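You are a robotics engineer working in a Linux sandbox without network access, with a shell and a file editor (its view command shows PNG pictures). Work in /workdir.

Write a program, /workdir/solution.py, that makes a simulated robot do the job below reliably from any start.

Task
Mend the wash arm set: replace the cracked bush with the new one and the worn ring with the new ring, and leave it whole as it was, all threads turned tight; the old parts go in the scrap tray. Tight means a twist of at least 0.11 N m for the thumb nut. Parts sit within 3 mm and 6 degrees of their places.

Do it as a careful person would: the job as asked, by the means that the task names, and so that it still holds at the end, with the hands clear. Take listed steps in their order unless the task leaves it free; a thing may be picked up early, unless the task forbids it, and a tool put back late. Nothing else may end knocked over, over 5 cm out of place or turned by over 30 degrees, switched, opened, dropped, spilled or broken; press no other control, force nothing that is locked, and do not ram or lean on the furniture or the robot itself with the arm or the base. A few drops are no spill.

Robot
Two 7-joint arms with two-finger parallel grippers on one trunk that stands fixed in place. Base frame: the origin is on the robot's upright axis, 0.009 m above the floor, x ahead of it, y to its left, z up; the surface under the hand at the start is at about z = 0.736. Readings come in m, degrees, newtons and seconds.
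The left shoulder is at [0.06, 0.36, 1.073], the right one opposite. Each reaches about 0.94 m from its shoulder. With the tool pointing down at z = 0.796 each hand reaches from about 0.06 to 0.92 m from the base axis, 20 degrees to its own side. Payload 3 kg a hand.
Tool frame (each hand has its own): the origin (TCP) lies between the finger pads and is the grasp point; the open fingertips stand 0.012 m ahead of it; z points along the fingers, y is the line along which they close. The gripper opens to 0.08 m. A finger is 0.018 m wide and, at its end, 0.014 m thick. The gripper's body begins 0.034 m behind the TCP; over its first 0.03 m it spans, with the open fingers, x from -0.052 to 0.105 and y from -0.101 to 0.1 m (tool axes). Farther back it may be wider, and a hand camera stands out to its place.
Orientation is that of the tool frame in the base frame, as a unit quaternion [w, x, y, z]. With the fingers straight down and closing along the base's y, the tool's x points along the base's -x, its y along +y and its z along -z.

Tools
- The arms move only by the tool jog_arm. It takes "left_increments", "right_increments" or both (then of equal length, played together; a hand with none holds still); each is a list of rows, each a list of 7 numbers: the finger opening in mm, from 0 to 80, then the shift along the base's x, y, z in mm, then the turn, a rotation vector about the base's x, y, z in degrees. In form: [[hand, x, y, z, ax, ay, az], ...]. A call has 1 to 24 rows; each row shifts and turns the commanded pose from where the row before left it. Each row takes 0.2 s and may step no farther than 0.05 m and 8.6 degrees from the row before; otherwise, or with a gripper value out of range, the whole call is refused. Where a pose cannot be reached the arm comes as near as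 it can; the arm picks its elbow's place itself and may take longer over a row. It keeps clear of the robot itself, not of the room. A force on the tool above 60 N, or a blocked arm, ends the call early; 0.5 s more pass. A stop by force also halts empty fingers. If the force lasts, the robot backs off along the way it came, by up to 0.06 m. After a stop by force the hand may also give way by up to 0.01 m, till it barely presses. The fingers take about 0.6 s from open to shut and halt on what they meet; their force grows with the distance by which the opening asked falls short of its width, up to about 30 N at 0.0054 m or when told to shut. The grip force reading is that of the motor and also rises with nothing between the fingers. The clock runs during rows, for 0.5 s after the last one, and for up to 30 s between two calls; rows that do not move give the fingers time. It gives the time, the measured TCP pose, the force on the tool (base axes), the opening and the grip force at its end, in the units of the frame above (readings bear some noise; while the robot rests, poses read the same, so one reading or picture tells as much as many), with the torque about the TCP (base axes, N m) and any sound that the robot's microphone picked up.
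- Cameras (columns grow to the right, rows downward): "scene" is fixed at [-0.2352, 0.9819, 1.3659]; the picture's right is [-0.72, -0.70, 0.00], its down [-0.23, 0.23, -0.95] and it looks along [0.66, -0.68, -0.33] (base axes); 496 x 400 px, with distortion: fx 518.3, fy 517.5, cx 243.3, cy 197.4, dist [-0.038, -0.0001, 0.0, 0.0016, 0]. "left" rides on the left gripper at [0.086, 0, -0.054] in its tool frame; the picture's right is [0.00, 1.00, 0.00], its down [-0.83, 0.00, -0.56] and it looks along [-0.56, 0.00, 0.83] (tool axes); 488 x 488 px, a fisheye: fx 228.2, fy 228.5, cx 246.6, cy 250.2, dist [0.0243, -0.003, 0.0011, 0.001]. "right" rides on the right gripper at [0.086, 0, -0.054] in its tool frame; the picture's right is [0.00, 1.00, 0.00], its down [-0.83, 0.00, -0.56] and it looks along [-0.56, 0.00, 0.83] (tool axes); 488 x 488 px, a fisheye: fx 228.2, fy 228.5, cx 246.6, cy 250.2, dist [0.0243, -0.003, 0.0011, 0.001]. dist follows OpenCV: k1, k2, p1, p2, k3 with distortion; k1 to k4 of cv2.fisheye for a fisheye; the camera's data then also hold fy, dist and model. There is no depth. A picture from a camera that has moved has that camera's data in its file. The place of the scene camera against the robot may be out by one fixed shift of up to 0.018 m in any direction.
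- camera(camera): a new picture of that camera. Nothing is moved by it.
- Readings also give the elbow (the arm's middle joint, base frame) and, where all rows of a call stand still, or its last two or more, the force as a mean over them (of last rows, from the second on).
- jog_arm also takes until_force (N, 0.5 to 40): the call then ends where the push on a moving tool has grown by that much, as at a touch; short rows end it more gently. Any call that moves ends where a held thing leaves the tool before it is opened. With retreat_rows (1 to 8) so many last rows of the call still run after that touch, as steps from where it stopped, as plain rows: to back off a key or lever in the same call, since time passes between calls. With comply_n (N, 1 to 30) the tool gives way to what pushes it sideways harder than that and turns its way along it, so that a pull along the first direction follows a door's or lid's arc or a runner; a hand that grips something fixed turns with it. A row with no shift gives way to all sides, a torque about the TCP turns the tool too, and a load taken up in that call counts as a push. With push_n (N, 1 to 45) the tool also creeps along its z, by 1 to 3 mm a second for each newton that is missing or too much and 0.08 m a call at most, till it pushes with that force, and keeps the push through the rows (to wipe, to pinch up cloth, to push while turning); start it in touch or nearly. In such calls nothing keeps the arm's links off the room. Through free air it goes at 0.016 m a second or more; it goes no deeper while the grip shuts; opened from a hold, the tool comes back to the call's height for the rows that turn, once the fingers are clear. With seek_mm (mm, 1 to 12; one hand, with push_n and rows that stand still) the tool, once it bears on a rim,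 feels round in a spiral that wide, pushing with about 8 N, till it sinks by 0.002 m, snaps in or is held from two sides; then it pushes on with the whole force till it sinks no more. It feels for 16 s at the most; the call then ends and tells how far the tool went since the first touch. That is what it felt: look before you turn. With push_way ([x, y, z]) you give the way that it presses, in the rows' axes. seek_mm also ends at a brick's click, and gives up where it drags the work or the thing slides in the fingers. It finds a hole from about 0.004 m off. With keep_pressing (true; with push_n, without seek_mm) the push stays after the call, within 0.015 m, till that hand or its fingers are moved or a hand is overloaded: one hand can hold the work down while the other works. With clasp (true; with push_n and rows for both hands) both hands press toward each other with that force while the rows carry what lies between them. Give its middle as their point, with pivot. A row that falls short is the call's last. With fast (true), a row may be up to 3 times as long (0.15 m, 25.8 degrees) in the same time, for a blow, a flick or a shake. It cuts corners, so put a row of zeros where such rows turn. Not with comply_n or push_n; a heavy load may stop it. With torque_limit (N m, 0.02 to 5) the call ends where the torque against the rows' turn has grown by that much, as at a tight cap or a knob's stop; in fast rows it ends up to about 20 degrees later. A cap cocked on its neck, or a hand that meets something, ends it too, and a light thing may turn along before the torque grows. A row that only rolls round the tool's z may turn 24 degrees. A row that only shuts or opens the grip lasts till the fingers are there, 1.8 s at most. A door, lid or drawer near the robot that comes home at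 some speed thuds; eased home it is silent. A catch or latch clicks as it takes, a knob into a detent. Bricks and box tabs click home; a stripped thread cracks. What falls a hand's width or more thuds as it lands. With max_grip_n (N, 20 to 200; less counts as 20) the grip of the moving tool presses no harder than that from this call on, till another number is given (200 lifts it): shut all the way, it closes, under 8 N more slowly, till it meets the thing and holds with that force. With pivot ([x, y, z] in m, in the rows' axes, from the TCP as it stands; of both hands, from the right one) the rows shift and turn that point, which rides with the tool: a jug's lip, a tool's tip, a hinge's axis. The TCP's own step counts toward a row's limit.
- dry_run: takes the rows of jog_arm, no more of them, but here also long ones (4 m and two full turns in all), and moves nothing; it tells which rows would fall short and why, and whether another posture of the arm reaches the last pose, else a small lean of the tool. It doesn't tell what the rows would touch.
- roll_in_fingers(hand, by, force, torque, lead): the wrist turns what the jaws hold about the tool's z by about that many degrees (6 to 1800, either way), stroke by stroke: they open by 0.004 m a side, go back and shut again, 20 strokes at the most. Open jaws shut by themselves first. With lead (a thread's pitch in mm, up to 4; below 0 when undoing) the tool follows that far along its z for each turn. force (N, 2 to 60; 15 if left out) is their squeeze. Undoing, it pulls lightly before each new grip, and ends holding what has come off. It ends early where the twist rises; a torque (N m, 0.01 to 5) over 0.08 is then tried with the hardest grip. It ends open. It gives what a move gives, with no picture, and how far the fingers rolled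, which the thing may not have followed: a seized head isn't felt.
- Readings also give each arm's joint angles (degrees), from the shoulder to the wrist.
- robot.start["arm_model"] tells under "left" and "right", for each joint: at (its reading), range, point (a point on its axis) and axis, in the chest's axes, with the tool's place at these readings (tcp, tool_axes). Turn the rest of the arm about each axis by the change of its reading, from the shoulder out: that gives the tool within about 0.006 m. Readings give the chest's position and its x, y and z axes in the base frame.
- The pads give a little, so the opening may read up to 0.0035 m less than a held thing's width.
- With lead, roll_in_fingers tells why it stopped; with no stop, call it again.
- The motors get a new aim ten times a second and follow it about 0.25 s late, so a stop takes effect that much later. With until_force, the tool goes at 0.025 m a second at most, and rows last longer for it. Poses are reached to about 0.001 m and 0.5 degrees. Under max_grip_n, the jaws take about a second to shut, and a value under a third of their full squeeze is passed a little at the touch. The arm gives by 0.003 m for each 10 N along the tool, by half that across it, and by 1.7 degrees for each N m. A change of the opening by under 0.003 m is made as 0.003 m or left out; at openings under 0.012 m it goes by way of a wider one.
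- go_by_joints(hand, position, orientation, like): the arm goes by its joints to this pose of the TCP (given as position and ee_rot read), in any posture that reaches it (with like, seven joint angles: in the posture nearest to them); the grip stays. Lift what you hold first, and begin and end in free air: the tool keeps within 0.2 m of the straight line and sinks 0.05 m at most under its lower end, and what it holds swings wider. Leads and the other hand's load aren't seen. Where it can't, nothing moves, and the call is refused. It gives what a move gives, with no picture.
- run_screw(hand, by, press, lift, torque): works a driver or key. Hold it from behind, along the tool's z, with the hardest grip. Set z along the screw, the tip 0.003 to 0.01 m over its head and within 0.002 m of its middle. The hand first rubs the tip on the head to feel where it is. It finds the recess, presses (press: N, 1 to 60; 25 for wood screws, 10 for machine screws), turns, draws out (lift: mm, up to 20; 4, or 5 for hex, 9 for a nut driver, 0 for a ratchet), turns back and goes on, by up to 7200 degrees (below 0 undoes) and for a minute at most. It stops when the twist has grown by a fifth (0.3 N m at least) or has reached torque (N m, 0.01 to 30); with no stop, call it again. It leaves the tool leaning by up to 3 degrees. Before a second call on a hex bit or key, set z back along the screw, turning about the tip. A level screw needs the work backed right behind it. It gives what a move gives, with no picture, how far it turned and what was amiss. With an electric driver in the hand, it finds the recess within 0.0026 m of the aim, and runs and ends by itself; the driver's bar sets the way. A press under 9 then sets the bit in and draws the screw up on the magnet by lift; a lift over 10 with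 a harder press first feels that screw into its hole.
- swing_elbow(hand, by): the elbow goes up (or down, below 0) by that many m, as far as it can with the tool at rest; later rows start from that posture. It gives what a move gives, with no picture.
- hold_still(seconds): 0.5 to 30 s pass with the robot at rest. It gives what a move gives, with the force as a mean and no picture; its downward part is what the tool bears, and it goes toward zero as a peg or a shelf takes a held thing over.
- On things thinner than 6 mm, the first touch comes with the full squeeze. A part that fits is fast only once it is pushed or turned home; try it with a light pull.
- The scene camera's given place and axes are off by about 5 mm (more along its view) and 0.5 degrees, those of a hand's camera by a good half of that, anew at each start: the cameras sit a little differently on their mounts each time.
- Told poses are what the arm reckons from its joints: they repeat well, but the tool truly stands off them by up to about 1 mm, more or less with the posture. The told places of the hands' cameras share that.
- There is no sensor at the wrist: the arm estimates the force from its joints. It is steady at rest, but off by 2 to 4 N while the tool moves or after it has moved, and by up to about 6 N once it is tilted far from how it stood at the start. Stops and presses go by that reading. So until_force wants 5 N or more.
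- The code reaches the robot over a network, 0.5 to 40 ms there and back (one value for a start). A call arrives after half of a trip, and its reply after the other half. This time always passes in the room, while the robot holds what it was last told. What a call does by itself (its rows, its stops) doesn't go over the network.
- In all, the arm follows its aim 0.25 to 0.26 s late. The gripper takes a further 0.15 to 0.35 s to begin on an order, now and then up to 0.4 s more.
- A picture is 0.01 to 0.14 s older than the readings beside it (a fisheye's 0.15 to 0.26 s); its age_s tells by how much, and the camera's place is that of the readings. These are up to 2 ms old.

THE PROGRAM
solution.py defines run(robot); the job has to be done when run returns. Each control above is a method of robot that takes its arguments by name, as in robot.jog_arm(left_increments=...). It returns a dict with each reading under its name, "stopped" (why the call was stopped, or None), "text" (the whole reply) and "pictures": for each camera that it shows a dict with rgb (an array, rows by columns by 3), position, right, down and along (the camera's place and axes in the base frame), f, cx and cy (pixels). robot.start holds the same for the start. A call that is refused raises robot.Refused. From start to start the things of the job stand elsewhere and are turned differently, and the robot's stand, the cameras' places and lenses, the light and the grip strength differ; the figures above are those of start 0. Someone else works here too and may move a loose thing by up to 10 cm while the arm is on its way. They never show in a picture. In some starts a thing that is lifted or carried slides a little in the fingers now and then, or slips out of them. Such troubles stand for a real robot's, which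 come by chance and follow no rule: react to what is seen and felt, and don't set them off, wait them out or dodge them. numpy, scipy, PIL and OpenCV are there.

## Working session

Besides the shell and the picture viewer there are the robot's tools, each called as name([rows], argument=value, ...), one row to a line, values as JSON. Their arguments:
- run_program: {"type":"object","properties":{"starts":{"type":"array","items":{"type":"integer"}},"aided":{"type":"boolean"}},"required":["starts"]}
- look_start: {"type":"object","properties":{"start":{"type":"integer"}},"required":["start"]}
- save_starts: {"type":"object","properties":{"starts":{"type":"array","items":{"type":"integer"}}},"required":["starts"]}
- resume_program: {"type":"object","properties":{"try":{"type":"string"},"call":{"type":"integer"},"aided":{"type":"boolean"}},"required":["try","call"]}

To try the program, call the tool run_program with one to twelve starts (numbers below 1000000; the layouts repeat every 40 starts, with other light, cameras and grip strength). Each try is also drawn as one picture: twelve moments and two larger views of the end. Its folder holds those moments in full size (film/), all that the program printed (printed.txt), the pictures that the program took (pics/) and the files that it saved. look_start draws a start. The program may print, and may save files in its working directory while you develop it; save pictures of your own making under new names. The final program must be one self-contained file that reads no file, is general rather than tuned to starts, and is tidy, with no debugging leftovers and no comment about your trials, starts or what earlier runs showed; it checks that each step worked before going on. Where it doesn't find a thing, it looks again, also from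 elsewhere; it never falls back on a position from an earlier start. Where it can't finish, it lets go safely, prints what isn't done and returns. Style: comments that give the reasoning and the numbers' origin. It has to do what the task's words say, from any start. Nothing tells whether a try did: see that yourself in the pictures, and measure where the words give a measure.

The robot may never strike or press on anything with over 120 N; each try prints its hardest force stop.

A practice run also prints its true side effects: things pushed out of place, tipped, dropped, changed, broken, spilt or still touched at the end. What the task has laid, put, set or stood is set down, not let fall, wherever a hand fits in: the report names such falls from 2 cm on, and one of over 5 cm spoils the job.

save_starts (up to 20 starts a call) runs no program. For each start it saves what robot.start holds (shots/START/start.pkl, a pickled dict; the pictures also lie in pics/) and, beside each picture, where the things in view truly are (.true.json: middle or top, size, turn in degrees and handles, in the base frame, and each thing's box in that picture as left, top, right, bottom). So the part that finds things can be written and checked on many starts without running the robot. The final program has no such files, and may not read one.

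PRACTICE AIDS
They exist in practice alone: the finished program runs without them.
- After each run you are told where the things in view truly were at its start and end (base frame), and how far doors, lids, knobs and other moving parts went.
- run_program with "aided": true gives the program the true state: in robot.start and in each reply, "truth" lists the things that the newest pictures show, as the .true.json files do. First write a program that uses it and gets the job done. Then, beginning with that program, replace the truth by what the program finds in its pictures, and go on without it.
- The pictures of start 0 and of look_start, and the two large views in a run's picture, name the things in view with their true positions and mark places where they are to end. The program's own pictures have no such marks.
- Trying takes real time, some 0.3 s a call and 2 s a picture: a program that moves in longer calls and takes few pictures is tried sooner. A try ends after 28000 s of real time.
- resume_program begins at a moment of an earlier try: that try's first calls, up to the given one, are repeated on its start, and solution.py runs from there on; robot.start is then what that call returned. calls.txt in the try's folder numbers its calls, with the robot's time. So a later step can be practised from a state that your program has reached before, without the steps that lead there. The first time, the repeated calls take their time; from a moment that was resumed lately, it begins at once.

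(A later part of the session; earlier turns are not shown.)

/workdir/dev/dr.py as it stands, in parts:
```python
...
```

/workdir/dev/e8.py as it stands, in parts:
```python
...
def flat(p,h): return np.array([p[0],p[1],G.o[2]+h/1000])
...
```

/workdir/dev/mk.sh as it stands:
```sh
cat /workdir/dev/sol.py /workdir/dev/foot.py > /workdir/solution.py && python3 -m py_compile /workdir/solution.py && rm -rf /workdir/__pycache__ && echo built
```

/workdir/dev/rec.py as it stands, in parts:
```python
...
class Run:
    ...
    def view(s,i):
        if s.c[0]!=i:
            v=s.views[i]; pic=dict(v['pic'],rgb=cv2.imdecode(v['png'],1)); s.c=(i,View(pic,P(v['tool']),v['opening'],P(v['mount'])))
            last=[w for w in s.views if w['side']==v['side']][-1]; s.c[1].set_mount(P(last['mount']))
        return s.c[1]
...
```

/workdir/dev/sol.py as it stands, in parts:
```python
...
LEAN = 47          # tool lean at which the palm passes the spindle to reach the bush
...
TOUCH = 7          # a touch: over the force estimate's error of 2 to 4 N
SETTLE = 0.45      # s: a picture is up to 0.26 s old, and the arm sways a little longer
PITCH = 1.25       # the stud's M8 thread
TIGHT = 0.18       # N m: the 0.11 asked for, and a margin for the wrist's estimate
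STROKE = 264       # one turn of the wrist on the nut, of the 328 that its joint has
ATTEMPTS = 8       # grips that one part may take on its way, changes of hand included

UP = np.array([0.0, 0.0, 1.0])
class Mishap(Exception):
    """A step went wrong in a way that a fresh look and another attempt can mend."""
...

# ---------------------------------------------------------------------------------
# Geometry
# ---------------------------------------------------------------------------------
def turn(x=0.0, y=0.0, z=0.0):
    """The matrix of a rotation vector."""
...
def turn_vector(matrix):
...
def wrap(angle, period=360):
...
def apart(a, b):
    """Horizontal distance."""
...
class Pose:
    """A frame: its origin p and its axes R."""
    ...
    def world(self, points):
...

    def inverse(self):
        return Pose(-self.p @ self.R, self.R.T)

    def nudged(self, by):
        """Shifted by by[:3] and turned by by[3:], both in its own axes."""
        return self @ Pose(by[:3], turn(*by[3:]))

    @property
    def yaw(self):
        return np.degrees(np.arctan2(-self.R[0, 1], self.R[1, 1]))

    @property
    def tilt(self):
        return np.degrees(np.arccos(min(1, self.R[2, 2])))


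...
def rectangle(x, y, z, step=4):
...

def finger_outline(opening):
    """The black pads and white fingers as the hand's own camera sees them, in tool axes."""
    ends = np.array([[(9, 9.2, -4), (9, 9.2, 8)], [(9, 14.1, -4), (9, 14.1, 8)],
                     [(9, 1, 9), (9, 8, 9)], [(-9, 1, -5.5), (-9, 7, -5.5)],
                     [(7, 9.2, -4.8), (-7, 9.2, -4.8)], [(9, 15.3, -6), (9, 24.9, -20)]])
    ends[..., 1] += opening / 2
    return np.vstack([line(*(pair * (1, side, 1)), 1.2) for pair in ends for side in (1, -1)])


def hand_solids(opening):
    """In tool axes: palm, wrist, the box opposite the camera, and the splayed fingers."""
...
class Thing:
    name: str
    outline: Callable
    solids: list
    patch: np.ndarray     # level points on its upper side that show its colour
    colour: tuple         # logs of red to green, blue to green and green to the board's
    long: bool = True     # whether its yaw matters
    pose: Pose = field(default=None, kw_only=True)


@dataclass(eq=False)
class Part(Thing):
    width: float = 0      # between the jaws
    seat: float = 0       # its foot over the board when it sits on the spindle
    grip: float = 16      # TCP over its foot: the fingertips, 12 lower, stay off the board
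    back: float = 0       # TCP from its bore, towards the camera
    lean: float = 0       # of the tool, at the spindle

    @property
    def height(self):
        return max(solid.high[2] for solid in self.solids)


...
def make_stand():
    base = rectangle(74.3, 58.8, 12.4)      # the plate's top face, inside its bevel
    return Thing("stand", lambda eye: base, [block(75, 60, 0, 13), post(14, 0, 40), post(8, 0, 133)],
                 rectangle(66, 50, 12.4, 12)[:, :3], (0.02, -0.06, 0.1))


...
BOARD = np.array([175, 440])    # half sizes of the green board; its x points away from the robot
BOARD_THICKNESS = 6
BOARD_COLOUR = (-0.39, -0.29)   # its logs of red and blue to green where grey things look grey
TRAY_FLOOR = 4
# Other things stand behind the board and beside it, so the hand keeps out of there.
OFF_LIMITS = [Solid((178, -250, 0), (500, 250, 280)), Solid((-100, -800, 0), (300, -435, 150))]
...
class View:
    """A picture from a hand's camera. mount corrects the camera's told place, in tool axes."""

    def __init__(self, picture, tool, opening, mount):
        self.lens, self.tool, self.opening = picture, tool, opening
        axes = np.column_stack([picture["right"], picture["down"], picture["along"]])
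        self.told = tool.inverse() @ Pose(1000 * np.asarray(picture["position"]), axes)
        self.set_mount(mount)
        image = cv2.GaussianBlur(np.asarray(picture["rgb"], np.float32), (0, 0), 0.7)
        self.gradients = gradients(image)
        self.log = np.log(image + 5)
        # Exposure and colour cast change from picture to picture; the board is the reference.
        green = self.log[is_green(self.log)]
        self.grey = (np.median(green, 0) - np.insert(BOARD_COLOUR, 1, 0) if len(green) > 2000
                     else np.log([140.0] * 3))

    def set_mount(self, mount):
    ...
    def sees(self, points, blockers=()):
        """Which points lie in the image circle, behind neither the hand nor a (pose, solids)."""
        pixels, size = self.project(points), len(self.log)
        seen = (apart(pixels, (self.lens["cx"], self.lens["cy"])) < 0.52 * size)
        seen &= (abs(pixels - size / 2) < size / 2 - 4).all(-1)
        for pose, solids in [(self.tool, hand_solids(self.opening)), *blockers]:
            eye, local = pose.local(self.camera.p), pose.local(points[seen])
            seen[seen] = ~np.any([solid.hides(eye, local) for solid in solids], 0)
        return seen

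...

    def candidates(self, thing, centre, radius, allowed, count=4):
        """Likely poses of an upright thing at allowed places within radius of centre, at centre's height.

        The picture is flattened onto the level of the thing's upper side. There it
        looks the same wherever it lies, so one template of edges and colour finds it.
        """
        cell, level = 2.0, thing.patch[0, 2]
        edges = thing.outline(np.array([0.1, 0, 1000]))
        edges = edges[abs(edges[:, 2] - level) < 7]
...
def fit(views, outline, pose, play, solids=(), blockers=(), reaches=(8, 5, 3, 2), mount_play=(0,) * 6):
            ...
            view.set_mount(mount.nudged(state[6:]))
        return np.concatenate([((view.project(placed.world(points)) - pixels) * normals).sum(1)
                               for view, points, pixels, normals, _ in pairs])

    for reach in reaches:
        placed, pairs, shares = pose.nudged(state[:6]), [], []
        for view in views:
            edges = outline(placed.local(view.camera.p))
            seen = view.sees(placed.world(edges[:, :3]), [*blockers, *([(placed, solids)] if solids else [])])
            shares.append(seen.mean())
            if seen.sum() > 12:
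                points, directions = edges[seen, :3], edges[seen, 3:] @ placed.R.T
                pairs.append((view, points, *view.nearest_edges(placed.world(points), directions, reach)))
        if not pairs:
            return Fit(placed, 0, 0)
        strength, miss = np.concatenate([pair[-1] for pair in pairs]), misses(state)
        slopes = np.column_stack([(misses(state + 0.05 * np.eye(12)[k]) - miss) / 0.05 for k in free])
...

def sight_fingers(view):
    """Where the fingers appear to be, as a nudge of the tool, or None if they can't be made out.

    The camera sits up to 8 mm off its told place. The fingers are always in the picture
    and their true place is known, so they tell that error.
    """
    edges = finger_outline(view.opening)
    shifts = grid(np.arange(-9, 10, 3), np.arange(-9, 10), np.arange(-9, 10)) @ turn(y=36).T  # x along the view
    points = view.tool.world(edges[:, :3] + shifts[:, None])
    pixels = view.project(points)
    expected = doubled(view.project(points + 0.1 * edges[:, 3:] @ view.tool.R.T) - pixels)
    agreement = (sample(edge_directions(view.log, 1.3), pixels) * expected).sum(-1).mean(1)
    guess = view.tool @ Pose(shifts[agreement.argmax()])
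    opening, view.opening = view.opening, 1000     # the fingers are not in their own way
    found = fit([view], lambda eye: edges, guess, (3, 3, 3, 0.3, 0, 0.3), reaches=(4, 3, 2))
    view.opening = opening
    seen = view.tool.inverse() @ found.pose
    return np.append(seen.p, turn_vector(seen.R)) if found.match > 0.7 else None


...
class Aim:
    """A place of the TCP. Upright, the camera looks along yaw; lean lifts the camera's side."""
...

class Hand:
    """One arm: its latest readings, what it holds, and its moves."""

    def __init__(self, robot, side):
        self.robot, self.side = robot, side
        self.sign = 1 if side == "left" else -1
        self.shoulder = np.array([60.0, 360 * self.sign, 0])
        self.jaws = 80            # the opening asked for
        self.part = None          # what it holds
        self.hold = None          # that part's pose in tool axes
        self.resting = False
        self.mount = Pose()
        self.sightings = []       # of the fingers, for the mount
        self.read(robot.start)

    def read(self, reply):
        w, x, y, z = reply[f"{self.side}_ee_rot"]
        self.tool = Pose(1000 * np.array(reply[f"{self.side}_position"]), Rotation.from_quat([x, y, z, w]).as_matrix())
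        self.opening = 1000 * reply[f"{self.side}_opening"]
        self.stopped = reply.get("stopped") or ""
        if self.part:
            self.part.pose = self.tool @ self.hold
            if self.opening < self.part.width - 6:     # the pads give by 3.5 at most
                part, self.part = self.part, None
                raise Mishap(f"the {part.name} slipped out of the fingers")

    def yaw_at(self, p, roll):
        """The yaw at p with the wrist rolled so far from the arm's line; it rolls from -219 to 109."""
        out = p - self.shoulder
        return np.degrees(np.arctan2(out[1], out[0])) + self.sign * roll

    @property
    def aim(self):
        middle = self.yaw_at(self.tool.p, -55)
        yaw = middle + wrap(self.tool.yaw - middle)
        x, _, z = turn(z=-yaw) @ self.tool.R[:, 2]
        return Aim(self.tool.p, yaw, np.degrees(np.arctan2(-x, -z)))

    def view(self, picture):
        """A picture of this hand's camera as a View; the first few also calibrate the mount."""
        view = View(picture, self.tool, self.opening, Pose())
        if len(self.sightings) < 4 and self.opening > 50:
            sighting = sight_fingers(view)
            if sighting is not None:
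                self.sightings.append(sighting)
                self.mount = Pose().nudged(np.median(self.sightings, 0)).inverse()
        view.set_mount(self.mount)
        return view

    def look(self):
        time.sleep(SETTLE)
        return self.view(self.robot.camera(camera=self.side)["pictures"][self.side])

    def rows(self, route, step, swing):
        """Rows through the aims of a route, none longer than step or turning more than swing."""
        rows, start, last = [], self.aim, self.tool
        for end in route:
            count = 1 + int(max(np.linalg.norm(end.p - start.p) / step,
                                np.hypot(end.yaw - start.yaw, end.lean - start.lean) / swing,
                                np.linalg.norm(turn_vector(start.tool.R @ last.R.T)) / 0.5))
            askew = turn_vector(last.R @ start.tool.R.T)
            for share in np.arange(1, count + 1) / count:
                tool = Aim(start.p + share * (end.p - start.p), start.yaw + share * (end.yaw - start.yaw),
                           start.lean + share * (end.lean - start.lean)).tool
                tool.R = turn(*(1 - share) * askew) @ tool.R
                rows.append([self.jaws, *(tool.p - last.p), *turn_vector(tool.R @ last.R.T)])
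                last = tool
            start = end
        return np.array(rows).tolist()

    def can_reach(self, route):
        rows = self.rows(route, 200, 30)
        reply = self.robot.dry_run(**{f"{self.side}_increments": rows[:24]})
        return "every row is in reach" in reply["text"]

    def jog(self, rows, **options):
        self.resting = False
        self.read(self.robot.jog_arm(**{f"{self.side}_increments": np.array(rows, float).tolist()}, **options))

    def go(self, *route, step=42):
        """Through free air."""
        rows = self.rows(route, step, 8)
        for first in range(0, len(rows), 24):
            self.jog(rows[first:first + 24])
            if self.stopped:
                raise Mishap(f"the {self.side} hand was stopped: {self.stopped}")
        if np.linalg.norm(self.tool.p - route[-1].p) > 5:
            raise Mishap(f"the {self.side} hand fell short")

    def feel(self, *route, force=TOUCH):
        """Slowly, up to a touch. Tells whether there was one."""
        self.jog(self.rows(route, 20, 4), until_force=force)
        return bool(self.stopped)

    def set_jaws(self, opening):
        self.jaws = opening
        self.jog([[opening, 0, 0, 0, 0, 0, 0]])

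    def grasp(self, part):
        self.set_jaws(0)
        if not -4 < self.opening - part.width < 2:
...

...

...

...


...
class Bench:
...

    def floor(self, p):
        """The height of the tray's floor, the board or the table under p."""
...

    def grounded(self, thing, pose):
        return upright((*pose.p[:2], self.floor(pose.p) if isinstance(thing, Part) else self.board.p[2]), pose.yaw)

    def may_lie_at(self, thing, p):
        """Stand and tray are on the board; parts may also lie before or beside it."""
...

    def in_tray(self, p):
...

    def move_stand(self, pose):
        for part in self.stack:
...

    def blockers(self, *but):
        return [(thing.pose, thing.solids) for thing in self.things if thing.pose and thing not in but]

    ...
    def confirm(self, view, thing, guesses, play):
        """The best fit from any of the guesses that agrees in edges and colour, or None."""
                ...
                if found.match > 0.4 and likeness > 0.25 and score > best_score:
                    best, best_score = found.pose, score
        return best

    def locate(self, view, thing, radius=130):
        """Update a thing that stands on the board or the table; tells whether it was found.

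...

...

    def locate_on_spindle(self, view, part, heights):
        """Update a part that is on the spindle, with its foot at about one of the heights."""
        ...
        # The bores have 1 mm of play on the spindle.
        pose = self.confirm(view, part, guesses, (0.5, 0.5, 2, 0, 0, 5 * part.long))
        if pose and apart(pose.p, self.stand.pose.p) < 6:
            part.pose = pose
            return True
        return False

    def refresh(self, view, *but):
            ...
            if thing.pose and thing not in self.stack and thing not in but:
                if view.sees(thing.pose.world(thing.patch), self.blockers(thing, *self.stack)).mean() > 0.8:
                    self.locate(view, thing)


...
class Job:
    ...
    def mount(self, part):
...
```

```bash
cd /workdir/dev && cp sol.py sol_v1.py && cat > /tmp/ed.py <<'E'
import re
s=open('/workdir/dev/sol.py').read()
def rep(a,b,n=1):
    global s
    assert s.count(a)==n,(s.count(a),a)
    s=s.replace(a,b)
def between(a,b,new):
    global s
    assert s.count(a)==1,(s.count(a),a)
    i=s.index(a); j=s.index(b,i); s=s[:i]+new+s[j:]
def save(): open('/workdir/dev/sol.py','w').write(s)
E
cp /tmp/ed.py ed.py
cat > /tmp/e1.py <<'E'
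exec(open('/workdir/dev/ed.py').read())
rep('''TIGHT = 0.18       # N m: the 0.11 asked for, and a margin for the wrist's estimate
''','''TIGHT = 0.25       # N m: the 0.11 asked for, and a margin for the wrist's estimate
''')
rep('''ATTEMPTS = 8 ''','''WRIST = 212        # from the TCP back to where the wrist's axes meet
STRETCH = 797      # from the shoulder to there; the arm is at its end at 805
ATTEMPTS = 8 ''')
rep('''    @property
    def yaw(self):''','''    def toward(self, other, share):
        return Pose(self.p + share * (other.p - self.p), turn(*share * turn_vector(other.R @ self.R.T)) @ self.R)

    def differs(self, other, lever):
        """By how much the frames differ at the origin, or by their turn at the end of a lever."""
        turned = np.radians(np.linalg.norm(turn_vector(other.R @ self.R.T)))
        return max(np.linalg.norm(other.p - self.p), lever * turned)

    @property
    def yaw(self):''')
rep('''    pose: Pose = field(default=None, kw_only=True)
''','''    pose: Pose = field(default=None, kw_only=True)
    doubt: float = field(default=10, kw_only=True)      # how far off that pose may be
''')
rep('''    lean: float = 0       # of the tool, at the spindle
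''','''    lean: float = 0       # of the tool, at the spindle
    dropped: bool = False
''')
# View
rep('''    def __init__(self, picture, tool, opening, mount):
        self.lens, self.tool, self.opening = picture, tool, opening
''','''    def __init__(self, picture, tool):
        self.lens, self.tool = picture, tool
        self.hand = []      # the hand's own solids, as far as they are to hide things
''')
rep("        self.set_mount(mount)\n        image","        self.set_mount(Pose())\n        image")
rep("[(self.tool, hand_solids(self.opening)), *blockers]","[(self.tool, self.hand), *blockers]")
rep("[*blockers, *([(placed, solids)] if solids else [])]","[*blockers, (placed, solids)]")
rep("def sight_fingers(view):","def sight_fingers(view, opening):")
rep("finger_outline(view.opening)","finger_outline(opening)")
rep("    opening, view.opening = view.opening, 1000     # the fingers are not in their own way\n","")
rep("    view.opening = opening\n","")

between('class Hand:','# ---------------------------------------------------------------------------------\n# The work place','''class Hand:
    """One arm: its latest readings, what it holds, and its moves."""

    def __init__(self, robot, side):
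        self.robot, self.side = robot, side
        self.sign = 1 if side == "left" else -1
        self.shoulder = np.array([60.0, 360 * self.sign, 1073])
        self.jaws = 80            # the opening asked for
        self.part = None          # what it holds
        self.hold = None          # that part's pose in tool axes
        self.resting = False
        self.mount = Pose()
        self.sightings = []       # of the fingers, for the mount
        self.calibrated = False
        self.read(robot.start)

    def read(self, reply, sent=None, way=np.zeros(3)):
        """Take in the readings after a call that was to bring the tool along way to the pose sent.

        Rows add to the commanded pose, round which the tool strays by 0.5. That pose is
        not told, so it is kept track of; rows from the measured one would add the strays up.
        """
        w, x, y, z = reply[f"{self.side}_ee_rot"]
        self.tool = Pose(1000 * np.array(reply[f"{self.side}_position"]), Rotation.from_quat([x, y, z, w]).as_matrix())
        self.opening = 1000 * reply[f"{self.side}_opening"]
        self.stopped = reply.get("stopped") or ""
        if sent and self.stopped:
            sent = Pose(sent.p + way * (way @ (self.tool.p - sent.p)), sent.R)
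        self.sent = sent if sent and sent.differs(self.tool, 100) < 3 else self.tool
        if self.part:
            self.part.pose = self.tool @ self.hold
            if self.opening < self.part.width - 6:     # the pads give by 3.5 at most
                part, self.part = self.part, None
                part.dropped = True
                raise Mishap(f"the {part.name} slipped out of the fingers")
        if any("out of reach" in key for key in reply):
            raise Mishap(f"the {self.side} hand fell short")

    def yaw_at(self, p, roll):
        """The yaw at p with the wrist rolled so far from the arm's line; it rolls from -219 to 109."""
        out = p - self.shoulder
        return np.degrees(np.arctan2(out[1], out[0])) + self.sign * roll

    def posed(self, aim):
        """The tool's pose at an aim. At arm's length it points outward by up to 4 degrees, which gains 15."""
        tool = aim.tool
        out = tool.world((0, 0, -WRIST)) - self.shoulder
        stretch = np.linalg.norm(out)
        by = np.clip(np.degrees((stretch - STRETCH) / WRIST), 0, 4)
        return Pose(tool.p, turn(*by * np.cross(out / stretch, UP)) @ tool.R)

    @property
    def aim(self):
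        middle = self.yaw_at(self.sent.p, -55)
        yaw = middle + wrap(self.sent.yaw - middle)
        x, _, z = turn(z=-yaw) @ self.sent.R[:, 2]
        lean = np.degrees(np.arctan2(-x, -z))
        return Aim(self.sent.p, yaw, next((usual for usual in (0, LEAN) if abs(lean - usual) < 7), lean))

    def view(self, picture):
        """A picture of this hand's camera as a View; the first few also calibrate the mount."""
        view = View(picture, self.tool)
        if not self.calibrated and self.opening > 50:
            sighting = sight_fingers(view, self.opening)
            if sighting is not None:
                self.sightings.append(sighting)
                self.mount = Pose().nudged(np.median(self.sightings, 0)).inverse()
                self.calibrated = len(self.sightings) == 4
        view.hand = hand_solids(self.opening)
        view.set_mount(self.mount)
        return view

    def look(self):
        time.sleep(SETTLE)
        return self.view(self.robot.camera(camera=self.side)["pictures"][self.side])

    def rows(self, route, step, swing):
        """Rows through the aims of a route, none longer than step or turning more than swing."""
        rows, start, last = [], self.aim, self.sent
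        for end in route:
            askew = turn_vector(last.R @ self.posed(start).R.T)
            tilts = sum(self.posed(aim).differs(aim.tool, 180 / np.pi) for aim in (start, end))
            turns = np.hypot(end.yaw - start.yaw, end.lean - start.lean) + np.linalg.norm(askew)
            count = 1 + int(max(np.linalg.norm(end.p - start.p) / step, turns / (swing - min(tilts, swing / 2))))
            for share in np.arange(1, count + 1) / count:
                tool = self.posed(Aim(start.p + share * (end.p - start.p), start.yaw + share * (end.yaw - start.yaw),
                                      start.lean + share * (end.lean - start.lean)))
                tool.R = turn(*(1 - share) * askew) @ tool.R
                rows.append([self.jaws, *(tool.p - last.p), *turn_vector(tool.R @ last.R.T)])
                last = tool
            start = end
        return np.array(rows)

    def can_reach(self, route):
        reply = self.robot.dry_run(**{f"{self.side}_increments": self.rows(route, 200, 30)[:24].tolist()})
        return "every row is in reach" in reply["text"]

    def jog(self, rows, **options):
        rows, sent = np.array(rows, float), self.sent
        for row in rows:
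            sent = Pose(sent.p + row[1:4], turn(*row[4:]) @ sent.R)
        self.resting = False
        reply = self.robot.jog_arm(**{f"{self.side}_increments": rows.tolist()}, **options)
        self.read(reply, sent, rows[-1, 1:4] / (np.linalg.norm(rows[-1, 1:4]) + 1e-6))

    def go(self, *route, step=42):
        """Through free air."""
        rows = self.rows(route, step, 8.4)
        for first in range(0, len(rows), 24):
            self.jog(rows[first:first + 24])
            if self.stopped:
                raise Mishap(f"the {self.side} hand was stopped: {self.stopped}")
        self.sent = self.sent.toward(self.tool, 0.15)       # lets a wrong count fade away

    def feel(self, *route, force=TOUCH):
        """Slowly, up to a touch. Tells whether there was one."""
        self.jog(self.rows(route, 20, 4), until_force=force)
        return bool(self.stopped)

    def seek(self):
        """Press down lightly, feeling round in a spiral, till what is held sinks over what it bears on."""
        self.jog([[self.jaws, 0, 0, 0, 0, 0, 0]], push_n=8, push_way=[0, 0, -1], seek_mm=4)

    def set_jaws(self, opening):
        self.jaws = opening
        self.jog([[opening, 0, 0, 0, 0, 0, 0]])

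    def grasp(self, part):
        self.set_jaws(0)
        if not -4 < self.opening - part.width < 3:
            raise Mishap(f"the jaws shut to {self.opening:.0f} mm, not on the {part.name}")
        self.take(part)

    def take(self, part):
        """Note that the part is held. The jaws centre what they grip by its middle."""
        self.part, self.hold = part, self.tool.inverse() @ part.facing(part.pose, self.tool.yaw)
        if not part.back:
            self.hold.p[1] = 0

    def release(self, room):
        part, self.part = self.part, None
        part.dropped = False
        self.set_jaws(part.width + room)

    def roll(self, opening, by, rise, **options):
        """Set the jaws, then roll about the tool's axis, in rows of the 24 degrees allowed for that."""
        self.jaws, count = opening, int(abs(by) / 23.9) + 1
        row = [opening, 0, 0, rise / count, *-self.sent.R[:, 2] * by / count]
        self.jog([[opening, 0, 0, 0, 0, 0, 0]] + [row] * count, **options)


''')
rep('''    doubt: float = field(default=10, kw_only=True)      # how far off that pose may be
''','''    doubt: float = field(default=10, kw_only=True)      # how far off that pose may be

    def facing(self, pose, yaw):
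        """Of the poses that look like the given one, the nearest to yaw."""
        return pose @ Pose(R=turn(z=yaw + self.long * wrap(pose.yaw - yaw, 180) - pose.yaw))
''')

between('    def floor(self, p):','    def grounded','''    def overhang(self, p):
        """How far p lies beyond the board's nearest edge, and the way out across that edge."""
        local = self.board.local(p)[:2]
        axis = (abs(local) - BOARD).argmax()
        return abs(local[axis]) - BOARD[axis], np.sign(local[axis]) * self.board.R[:, axis]

    def floor(self, p):
        """The height of the tray's floor, the stand's plate, the board or the table under p."""
        if self.in_tray(p):
            return self.board.p[2] + TRAY_FLOOR
        if (abs(self.stand.pose.local(p)[:2]) < PLATE[:2]).all():
            return self.board.p[2] + PLATE[2]
        return self.board.p[2] - BOARD_THICKNESS * (self.overhang(p)[0] > 0)

''')
rep('''    base = rectangle(74.3, 58.8, 12.4)      # the plate's top face, inside its bevel
''','''    base = rectangle(*PLATE)
''')
rep("rectangle(66, 50, 12.4, 12)","rectangle(66, 50, PLATE[2], 12)")
rep('''TRAY_FLOOR = 4
''','''PLATE = (74.3, 58.8, 12.4)      # half sizes and height of the top of the stand's plate, inside its bevel
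TRAY_FLOOR = 4
''')
rep('''    def may_lie_at(''','''    def ways_to_lie(self, thing, pose):
        """How a thing may lie at about that pose: at the board's edge on it, beside it or tipped over it."""
        flat, (beyond, out) = self.grounded(thing, pose), self.overhang(pose.p)
        if thing.long or not -10 < beyond < thing.width / 2 + 10:
            return [flat]
        beyond = np.clip(beyond, 0, thing.width / 2)
        slope, on_board = BOARD_THICKNESS / (beyond + thing.width / 2), np.append(pose.p[:2], self.board.p[2])
        return [Pose(on_board, flat.R), Pose(on_board - BOARD_THICKNESS * UP, flat.R),
                Pose(on_board - beyond * slope * UP, turn(*np.degrees(np.arctan(slope)) * np.cross(UP, out)) @ flat.R)]

    def may_lie_at(''')
between('    def move_stand(self, pose):','    def blockers','''    def place(self, thing, pose):
        if thing is self.stand:
            for part in self.stack:
                part.pose = pose @ thing.pose.inverse() @ part.pose
        thing.pose = pose

''')
rep("best, best_score = found.pose, score","best, best_score = found, score")
between('    def locate(self, view, thing, radius=130):','    def locate_on_spindle','''    def find(self, view, thing, radius):
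        """The pose and its doubt of a thing that stands or lies, or None.

        It is sought where it was and, unless it is plain to see there, within radius.
        """
        def guesses(pose):
            top, eye = thing.patch.mean(0), view.camera.p
            ray = pose.world(top) - eye
            for way in self.ways_to_lie(thing, pose):     # each moved so that its top stays on the ray
                yield Pose(way.p + eye + ray * (way.world(top) - eye)[2] / ray[2] - way.world(top), way.R)

        tilt = 2 * (not thing.long)
        play = (5, 5, isinstance(thing, Part), tilt, tilt, 5 * thing.long)
        tried = list(guesses(thing.pose)) if thing.pose else []
        found = self.confirm(view, thing, tried, play)
        if not found or found.match < 0.75:
            centre = np.append((thing.pose or self.board).p[:2], self.board.p[2])
            for candidate in view.candidates(thing, centre, radius, lambda p: self.may_lie_at(thing, p)):
                tried += guesses(candidate)
            found = self.confirm(view, thing, tried, play)
        if not found:
            return None
        # A ray that is a little off misses by more the longer and the flatter it is.
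        doubt = (0.5 + (np.linalg.norm(found.pose.p - view.camera.p) / 200) ** 2) / found.visible
        return thing.facing(found.pose, (thing.pose or found.pose).yaw), doubt

    def locate(self, view, thing, radius=MOVED):
        """Measure a thing anew; tells whether it was found."""
        found = self.find(view, thing, radius)
        if found:
            self.place(thing, found[0])
            thing.doubt = found[1]
        return bool(found)

    def follow(self, view, thing):
        """Like locate, but unless the thing has plainly moved, what was known keeps its weight."""
        found = self.find(view, thing, MOVED)
        if found:
            pose, doubt = found
            if pose.differs(thing.pose, 100 * thing.long) > 1.5 * doubt:
                thing.doubt = MOVED
            self.place(thing, thing.pose.toward(pose, thing.doubt ** 2 / (thing.doubt ** 2 + doubt ** 2)))
            thing.doubt = min(thing.doubt, doubt)
        return bool(found)

''')
rep('''ATTEMPTS = 8 ''','''MOVED = 130        # how far round its last place a thing is sought: it may have been moved by 100
ATTEMPTS = 8 ''')
rep('''        pose = self.confirm(view, part, guesses, (0.5, 0.5, 2, 0, 0, 5 * part.long))
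        if pose and apart(pose.p, self.stand.pose.p) < 6:
            part.pose = pose
''','''        found = self.confirm(view, part, guesses, (0.5, 0.5, 2, 0, 0, 5 * part.long))
        if found and apart(found.pose.p, self.stand.pose.p) < 6:
            part.pose = found.pose
''')
rep('''.mean() > 0.8:
                    self.locate(view, thing)''','''.mean() > 0.8:
                    self.follow(view, thing)''')
rep("allowed, count=4):","allowed, count=6):")
save()
E
python3 /tmp/e1.py && sed -i "s/View(pic,P(v\['tool'\]),v\['opening'\],P(v\['mount'\])))/View(pic,P(v['tool']))); s.c[1].hand=hand_solids(v['opening'])/" rec.py && cat o1.py dims.py
```

```text
"offline: start-picture perception on all saved starts"
import sys;sys.path.insert(0,'..')
from truth import *
import sol,time
from sol import *
np.set_printoptions(suppress=True,precision=1,linewidth=220)
class Fake:
    def __init__(s,n): s.start=start(n)
F=sol.fit;last=[]
def f2(*a,**k):
    r=F(*a,**k);last.append(r);return r
sol.fit=f2
for s in map(int,sys.argv[1:]) if sys.argv[1:] else range(40):
    t0=time.process_time();r=Fake(s);T=truth(s);H=[Hand(r,k) for k in('left','right')];last.clear()
    V=[h.view(r.start['pictures'][h.side]) for h in H];o=f'{s:2d} fing {last[0].match:.2f} {last[1].match:.2f}'
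    S=upright(1000*np.array(T['cracked bush']['centre'])-[0,0,48],T['grey wash arm']['yaw']+90);last.clear()
    b=find_board(V,750)
    if not b: print(o,'NO BOARD',[l.match for l in last]);continue
    o+=f' board {S.local(b.p)+[30,0,0]} {b.yaw-S.yaw:.1f} '+'/'.join(f'{l.match:.2f}' for l in last);B=Bench(b);V.sort(key=lambda v:apart(v.camera.p,b.p))
    for th,n,rad in((B.stand,'cracked bush',300),(B.tray,'scrap tray',480),(B.new_bush,'new bush',480),(B.new_ring,'new ring',480)):
        last.clear();k=next((i for i,v in enumerate(V) if B.locate(v,th,rad)),None);ms=sorted((l.match for l in last),reverse=True)
        if k is None: o+=f' | {th.name[-5:]} NONE {ms[0]:.2f}'
        elif n in T: o+=f" | {th.name[-5:]} v{k} {apart(th.pose.p,1000*np.array(T[n]['centre'])):.1f} {[l.match for l in last if apart(l.pose.p,th.pose.p)<.01][0]:.2f}"
        if th is B.stand and k is not None:
            B.stack=[B.old_bush,B.wash_arm,B.old_ring,B.rinse_arm,B.nut]
            for p in B.stack:p.pose=B.seat(p)
    print(o,f'{time.process_time()-t0:.1f}s')
"global dimension fit: joint Gauss-Newton over dims and poses"
import sys
from rec import *
def seg(a,b,n):
    a,b=np.array(a,float),np.array(b,float);t=(np.arange(n)[:,None]+.5)/n;return np.hstack([a+t*(b-a),np.tile((b-a)/np.linalg.norm(b-a),(n,1))])
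def rinse(q):
    def f(eye):
        m=[seg((q['ex'],-5,q['ez']),(q['ex'],5,q['ez']),10)]+[circle(q['nr'],q['nz'],12,q[k]) for k in('x1','x2','x3')]
        r=q['tr'];return np.vstack([both_ends(m),rod(eye,[(20,r),(128,r)],q['tz']-r,q['tz']+r,r),rod(eye,[(131,q['cr']),(139.5,q['cr'])],q['tz']-q['cr'],q['tz']+q['cr'],q['cr']),drum(eye,18,0,22,9)])
    return f
def wash(q):
    def f(eye):
        m=[seg((q['ex'],-7,q['ez']),(q['ex'],7,q['ez']),11)]
        for x,y in((q['x1'],0),(q['x2'],3),(q['x3'],0),(q['x4'],3)): m+=[seg((x+s*q['sw'],y-3,q['sz']),(x+s*q['sw'],y+3,q['sz']),3) for s in(1,-1)]
        return np.vstack([both_ends(m),rod(eye,[(26,q['w0']),(60,q['w1']),(145,q['w2'])],q['z0'],q['z1'],q['r']),drum(eye,25,0,28,9)])
    return f
def tray(q):
    def rect(x,y,z): return both_ends([seg((x,8-y,z),(x,y-8,z),20),seg((x-8,y,z),(8-x,y,z),28)])
    def f(eye):
        f0=rect(59,44,2);return np.vstack([rect(q['x'],q['y'],q['z']),rect(q['fx'],q['fy'],q['fz'])[np.cross(eye-f0[:,:3],f0[:,3:])[:,2]>0]])
    return f
M={'steel rinse arm':(rinse,dict(ex=140,ez=15,nr=5,nz=16.5,x1=45,x2=78,x3=111,tr=6.5,tz=10.5,cr=7.5)),
   'grey wash arm':(wash,dict(ex=149.6,ez=15,x1=50,x2=80,x3=110,x4=135,sw=1,sz=21,w0=17.2,w1=19,w2=11.4,z0=2,z1=19.5,r=4)),
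   'scrap tray':(tray,dict(x=64.5,y=49.5,z=29,fx=59,fy=44,fz=2))}
name=[n for n in M if sys.argv[1] in n][0];mk,q=M[name];cases=[]
for r in runs(*sys.argv[2:]):
    for i,v in enumerate(r.views):
        if not v['snap'] or i<5: continue
        b=r.bench(v['snap']);th=b.N[name];tp=r.truth(i,th)
        if tp is None or tp.true_tilt>1 or (th in b.stack and b.stack[-1] is not th) or b.nut in b.stack: continue
        vw=r.view(i)
        if np.linalg.norm(vw.camera.p-tp.p)<380 and vw.sees(tp.world(th.patch),b.blockers(th)).mean()>.3: cases.append((vw,tp,th,b.blockers(th)))
cases=cases[::max(1,len(cases)//45)];print(len(cases),'cases');K=list(q);q0=dict(q)
for it,reach in enumerate((6,5,4,3,3,2,2)):
    H=np.eye(len(K))/4;g=np.array([(q[k]-q0[k])/4 for k in K]);ms=[]
    for vw,tp,th,bl in cases:
        f=fit([vw],mk(q),tp,(.15,.15,.1,.05,.1,.2),th.solids,bl,reaches=(reach,reach));p=f.pose;eye=p.local(vw.camera.p);e=mk(q)(eye);ms.append(f.match)
        s=vw.sees(p.world(e[:,:3]),[*bl,(p,th.solids)])
        if s.sum()<12: continue
        px,n,w=vw.nearest_edges(p.world(e[s,:3]),e[s,3:]@p.R.T,reach)
        def res(e,p=p): return ((vw.project(p.world(e[s,:3]))-px)*n).sum(1)
        r0=res(e);w=w/(1+(r0/max(.6,reach/3))**2)**2
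        try: J=np.column_stack([(res(mk({**q,k:q[k]+.01})(eye))-r0)/.01 for k in K])
        except IndexError: continue
        A=np.column_stack([(res(e,p.nudged(.01*np.eye(6)[k]))-r0)/.01 for k in range(6)]);S=np.linalg.inv(A.T*w@A+np.diag(np.array([.15,.15,.1,.05,.1,.2])**-2.));C=J.T*w@A
        H+=J.T*w@J-C@S@C.T;g+=J.T*w@r0
    for k,d in zip(K,-np.linalg.solve(H,g)): q[k]+=d
    print(f'{np.mean(ms):.3f}',{k:round(float(v),1) for k,v in q.items()})
ims=[]
for vw,tp,th,bl in [cases[i] for i in np.linspace(0,len(cases)-1,6).astype(int)]:
    ims.append(overlay(vw.lens['rgb'],vw,[(mk(q),fit([vw],mk(q),tp,(.15,.15,.1,.05,.1,.2),th.solids,bl).pose,(255,255,0))],2,crop=600))
mont(ims,'/tmp/a.png',3)
```

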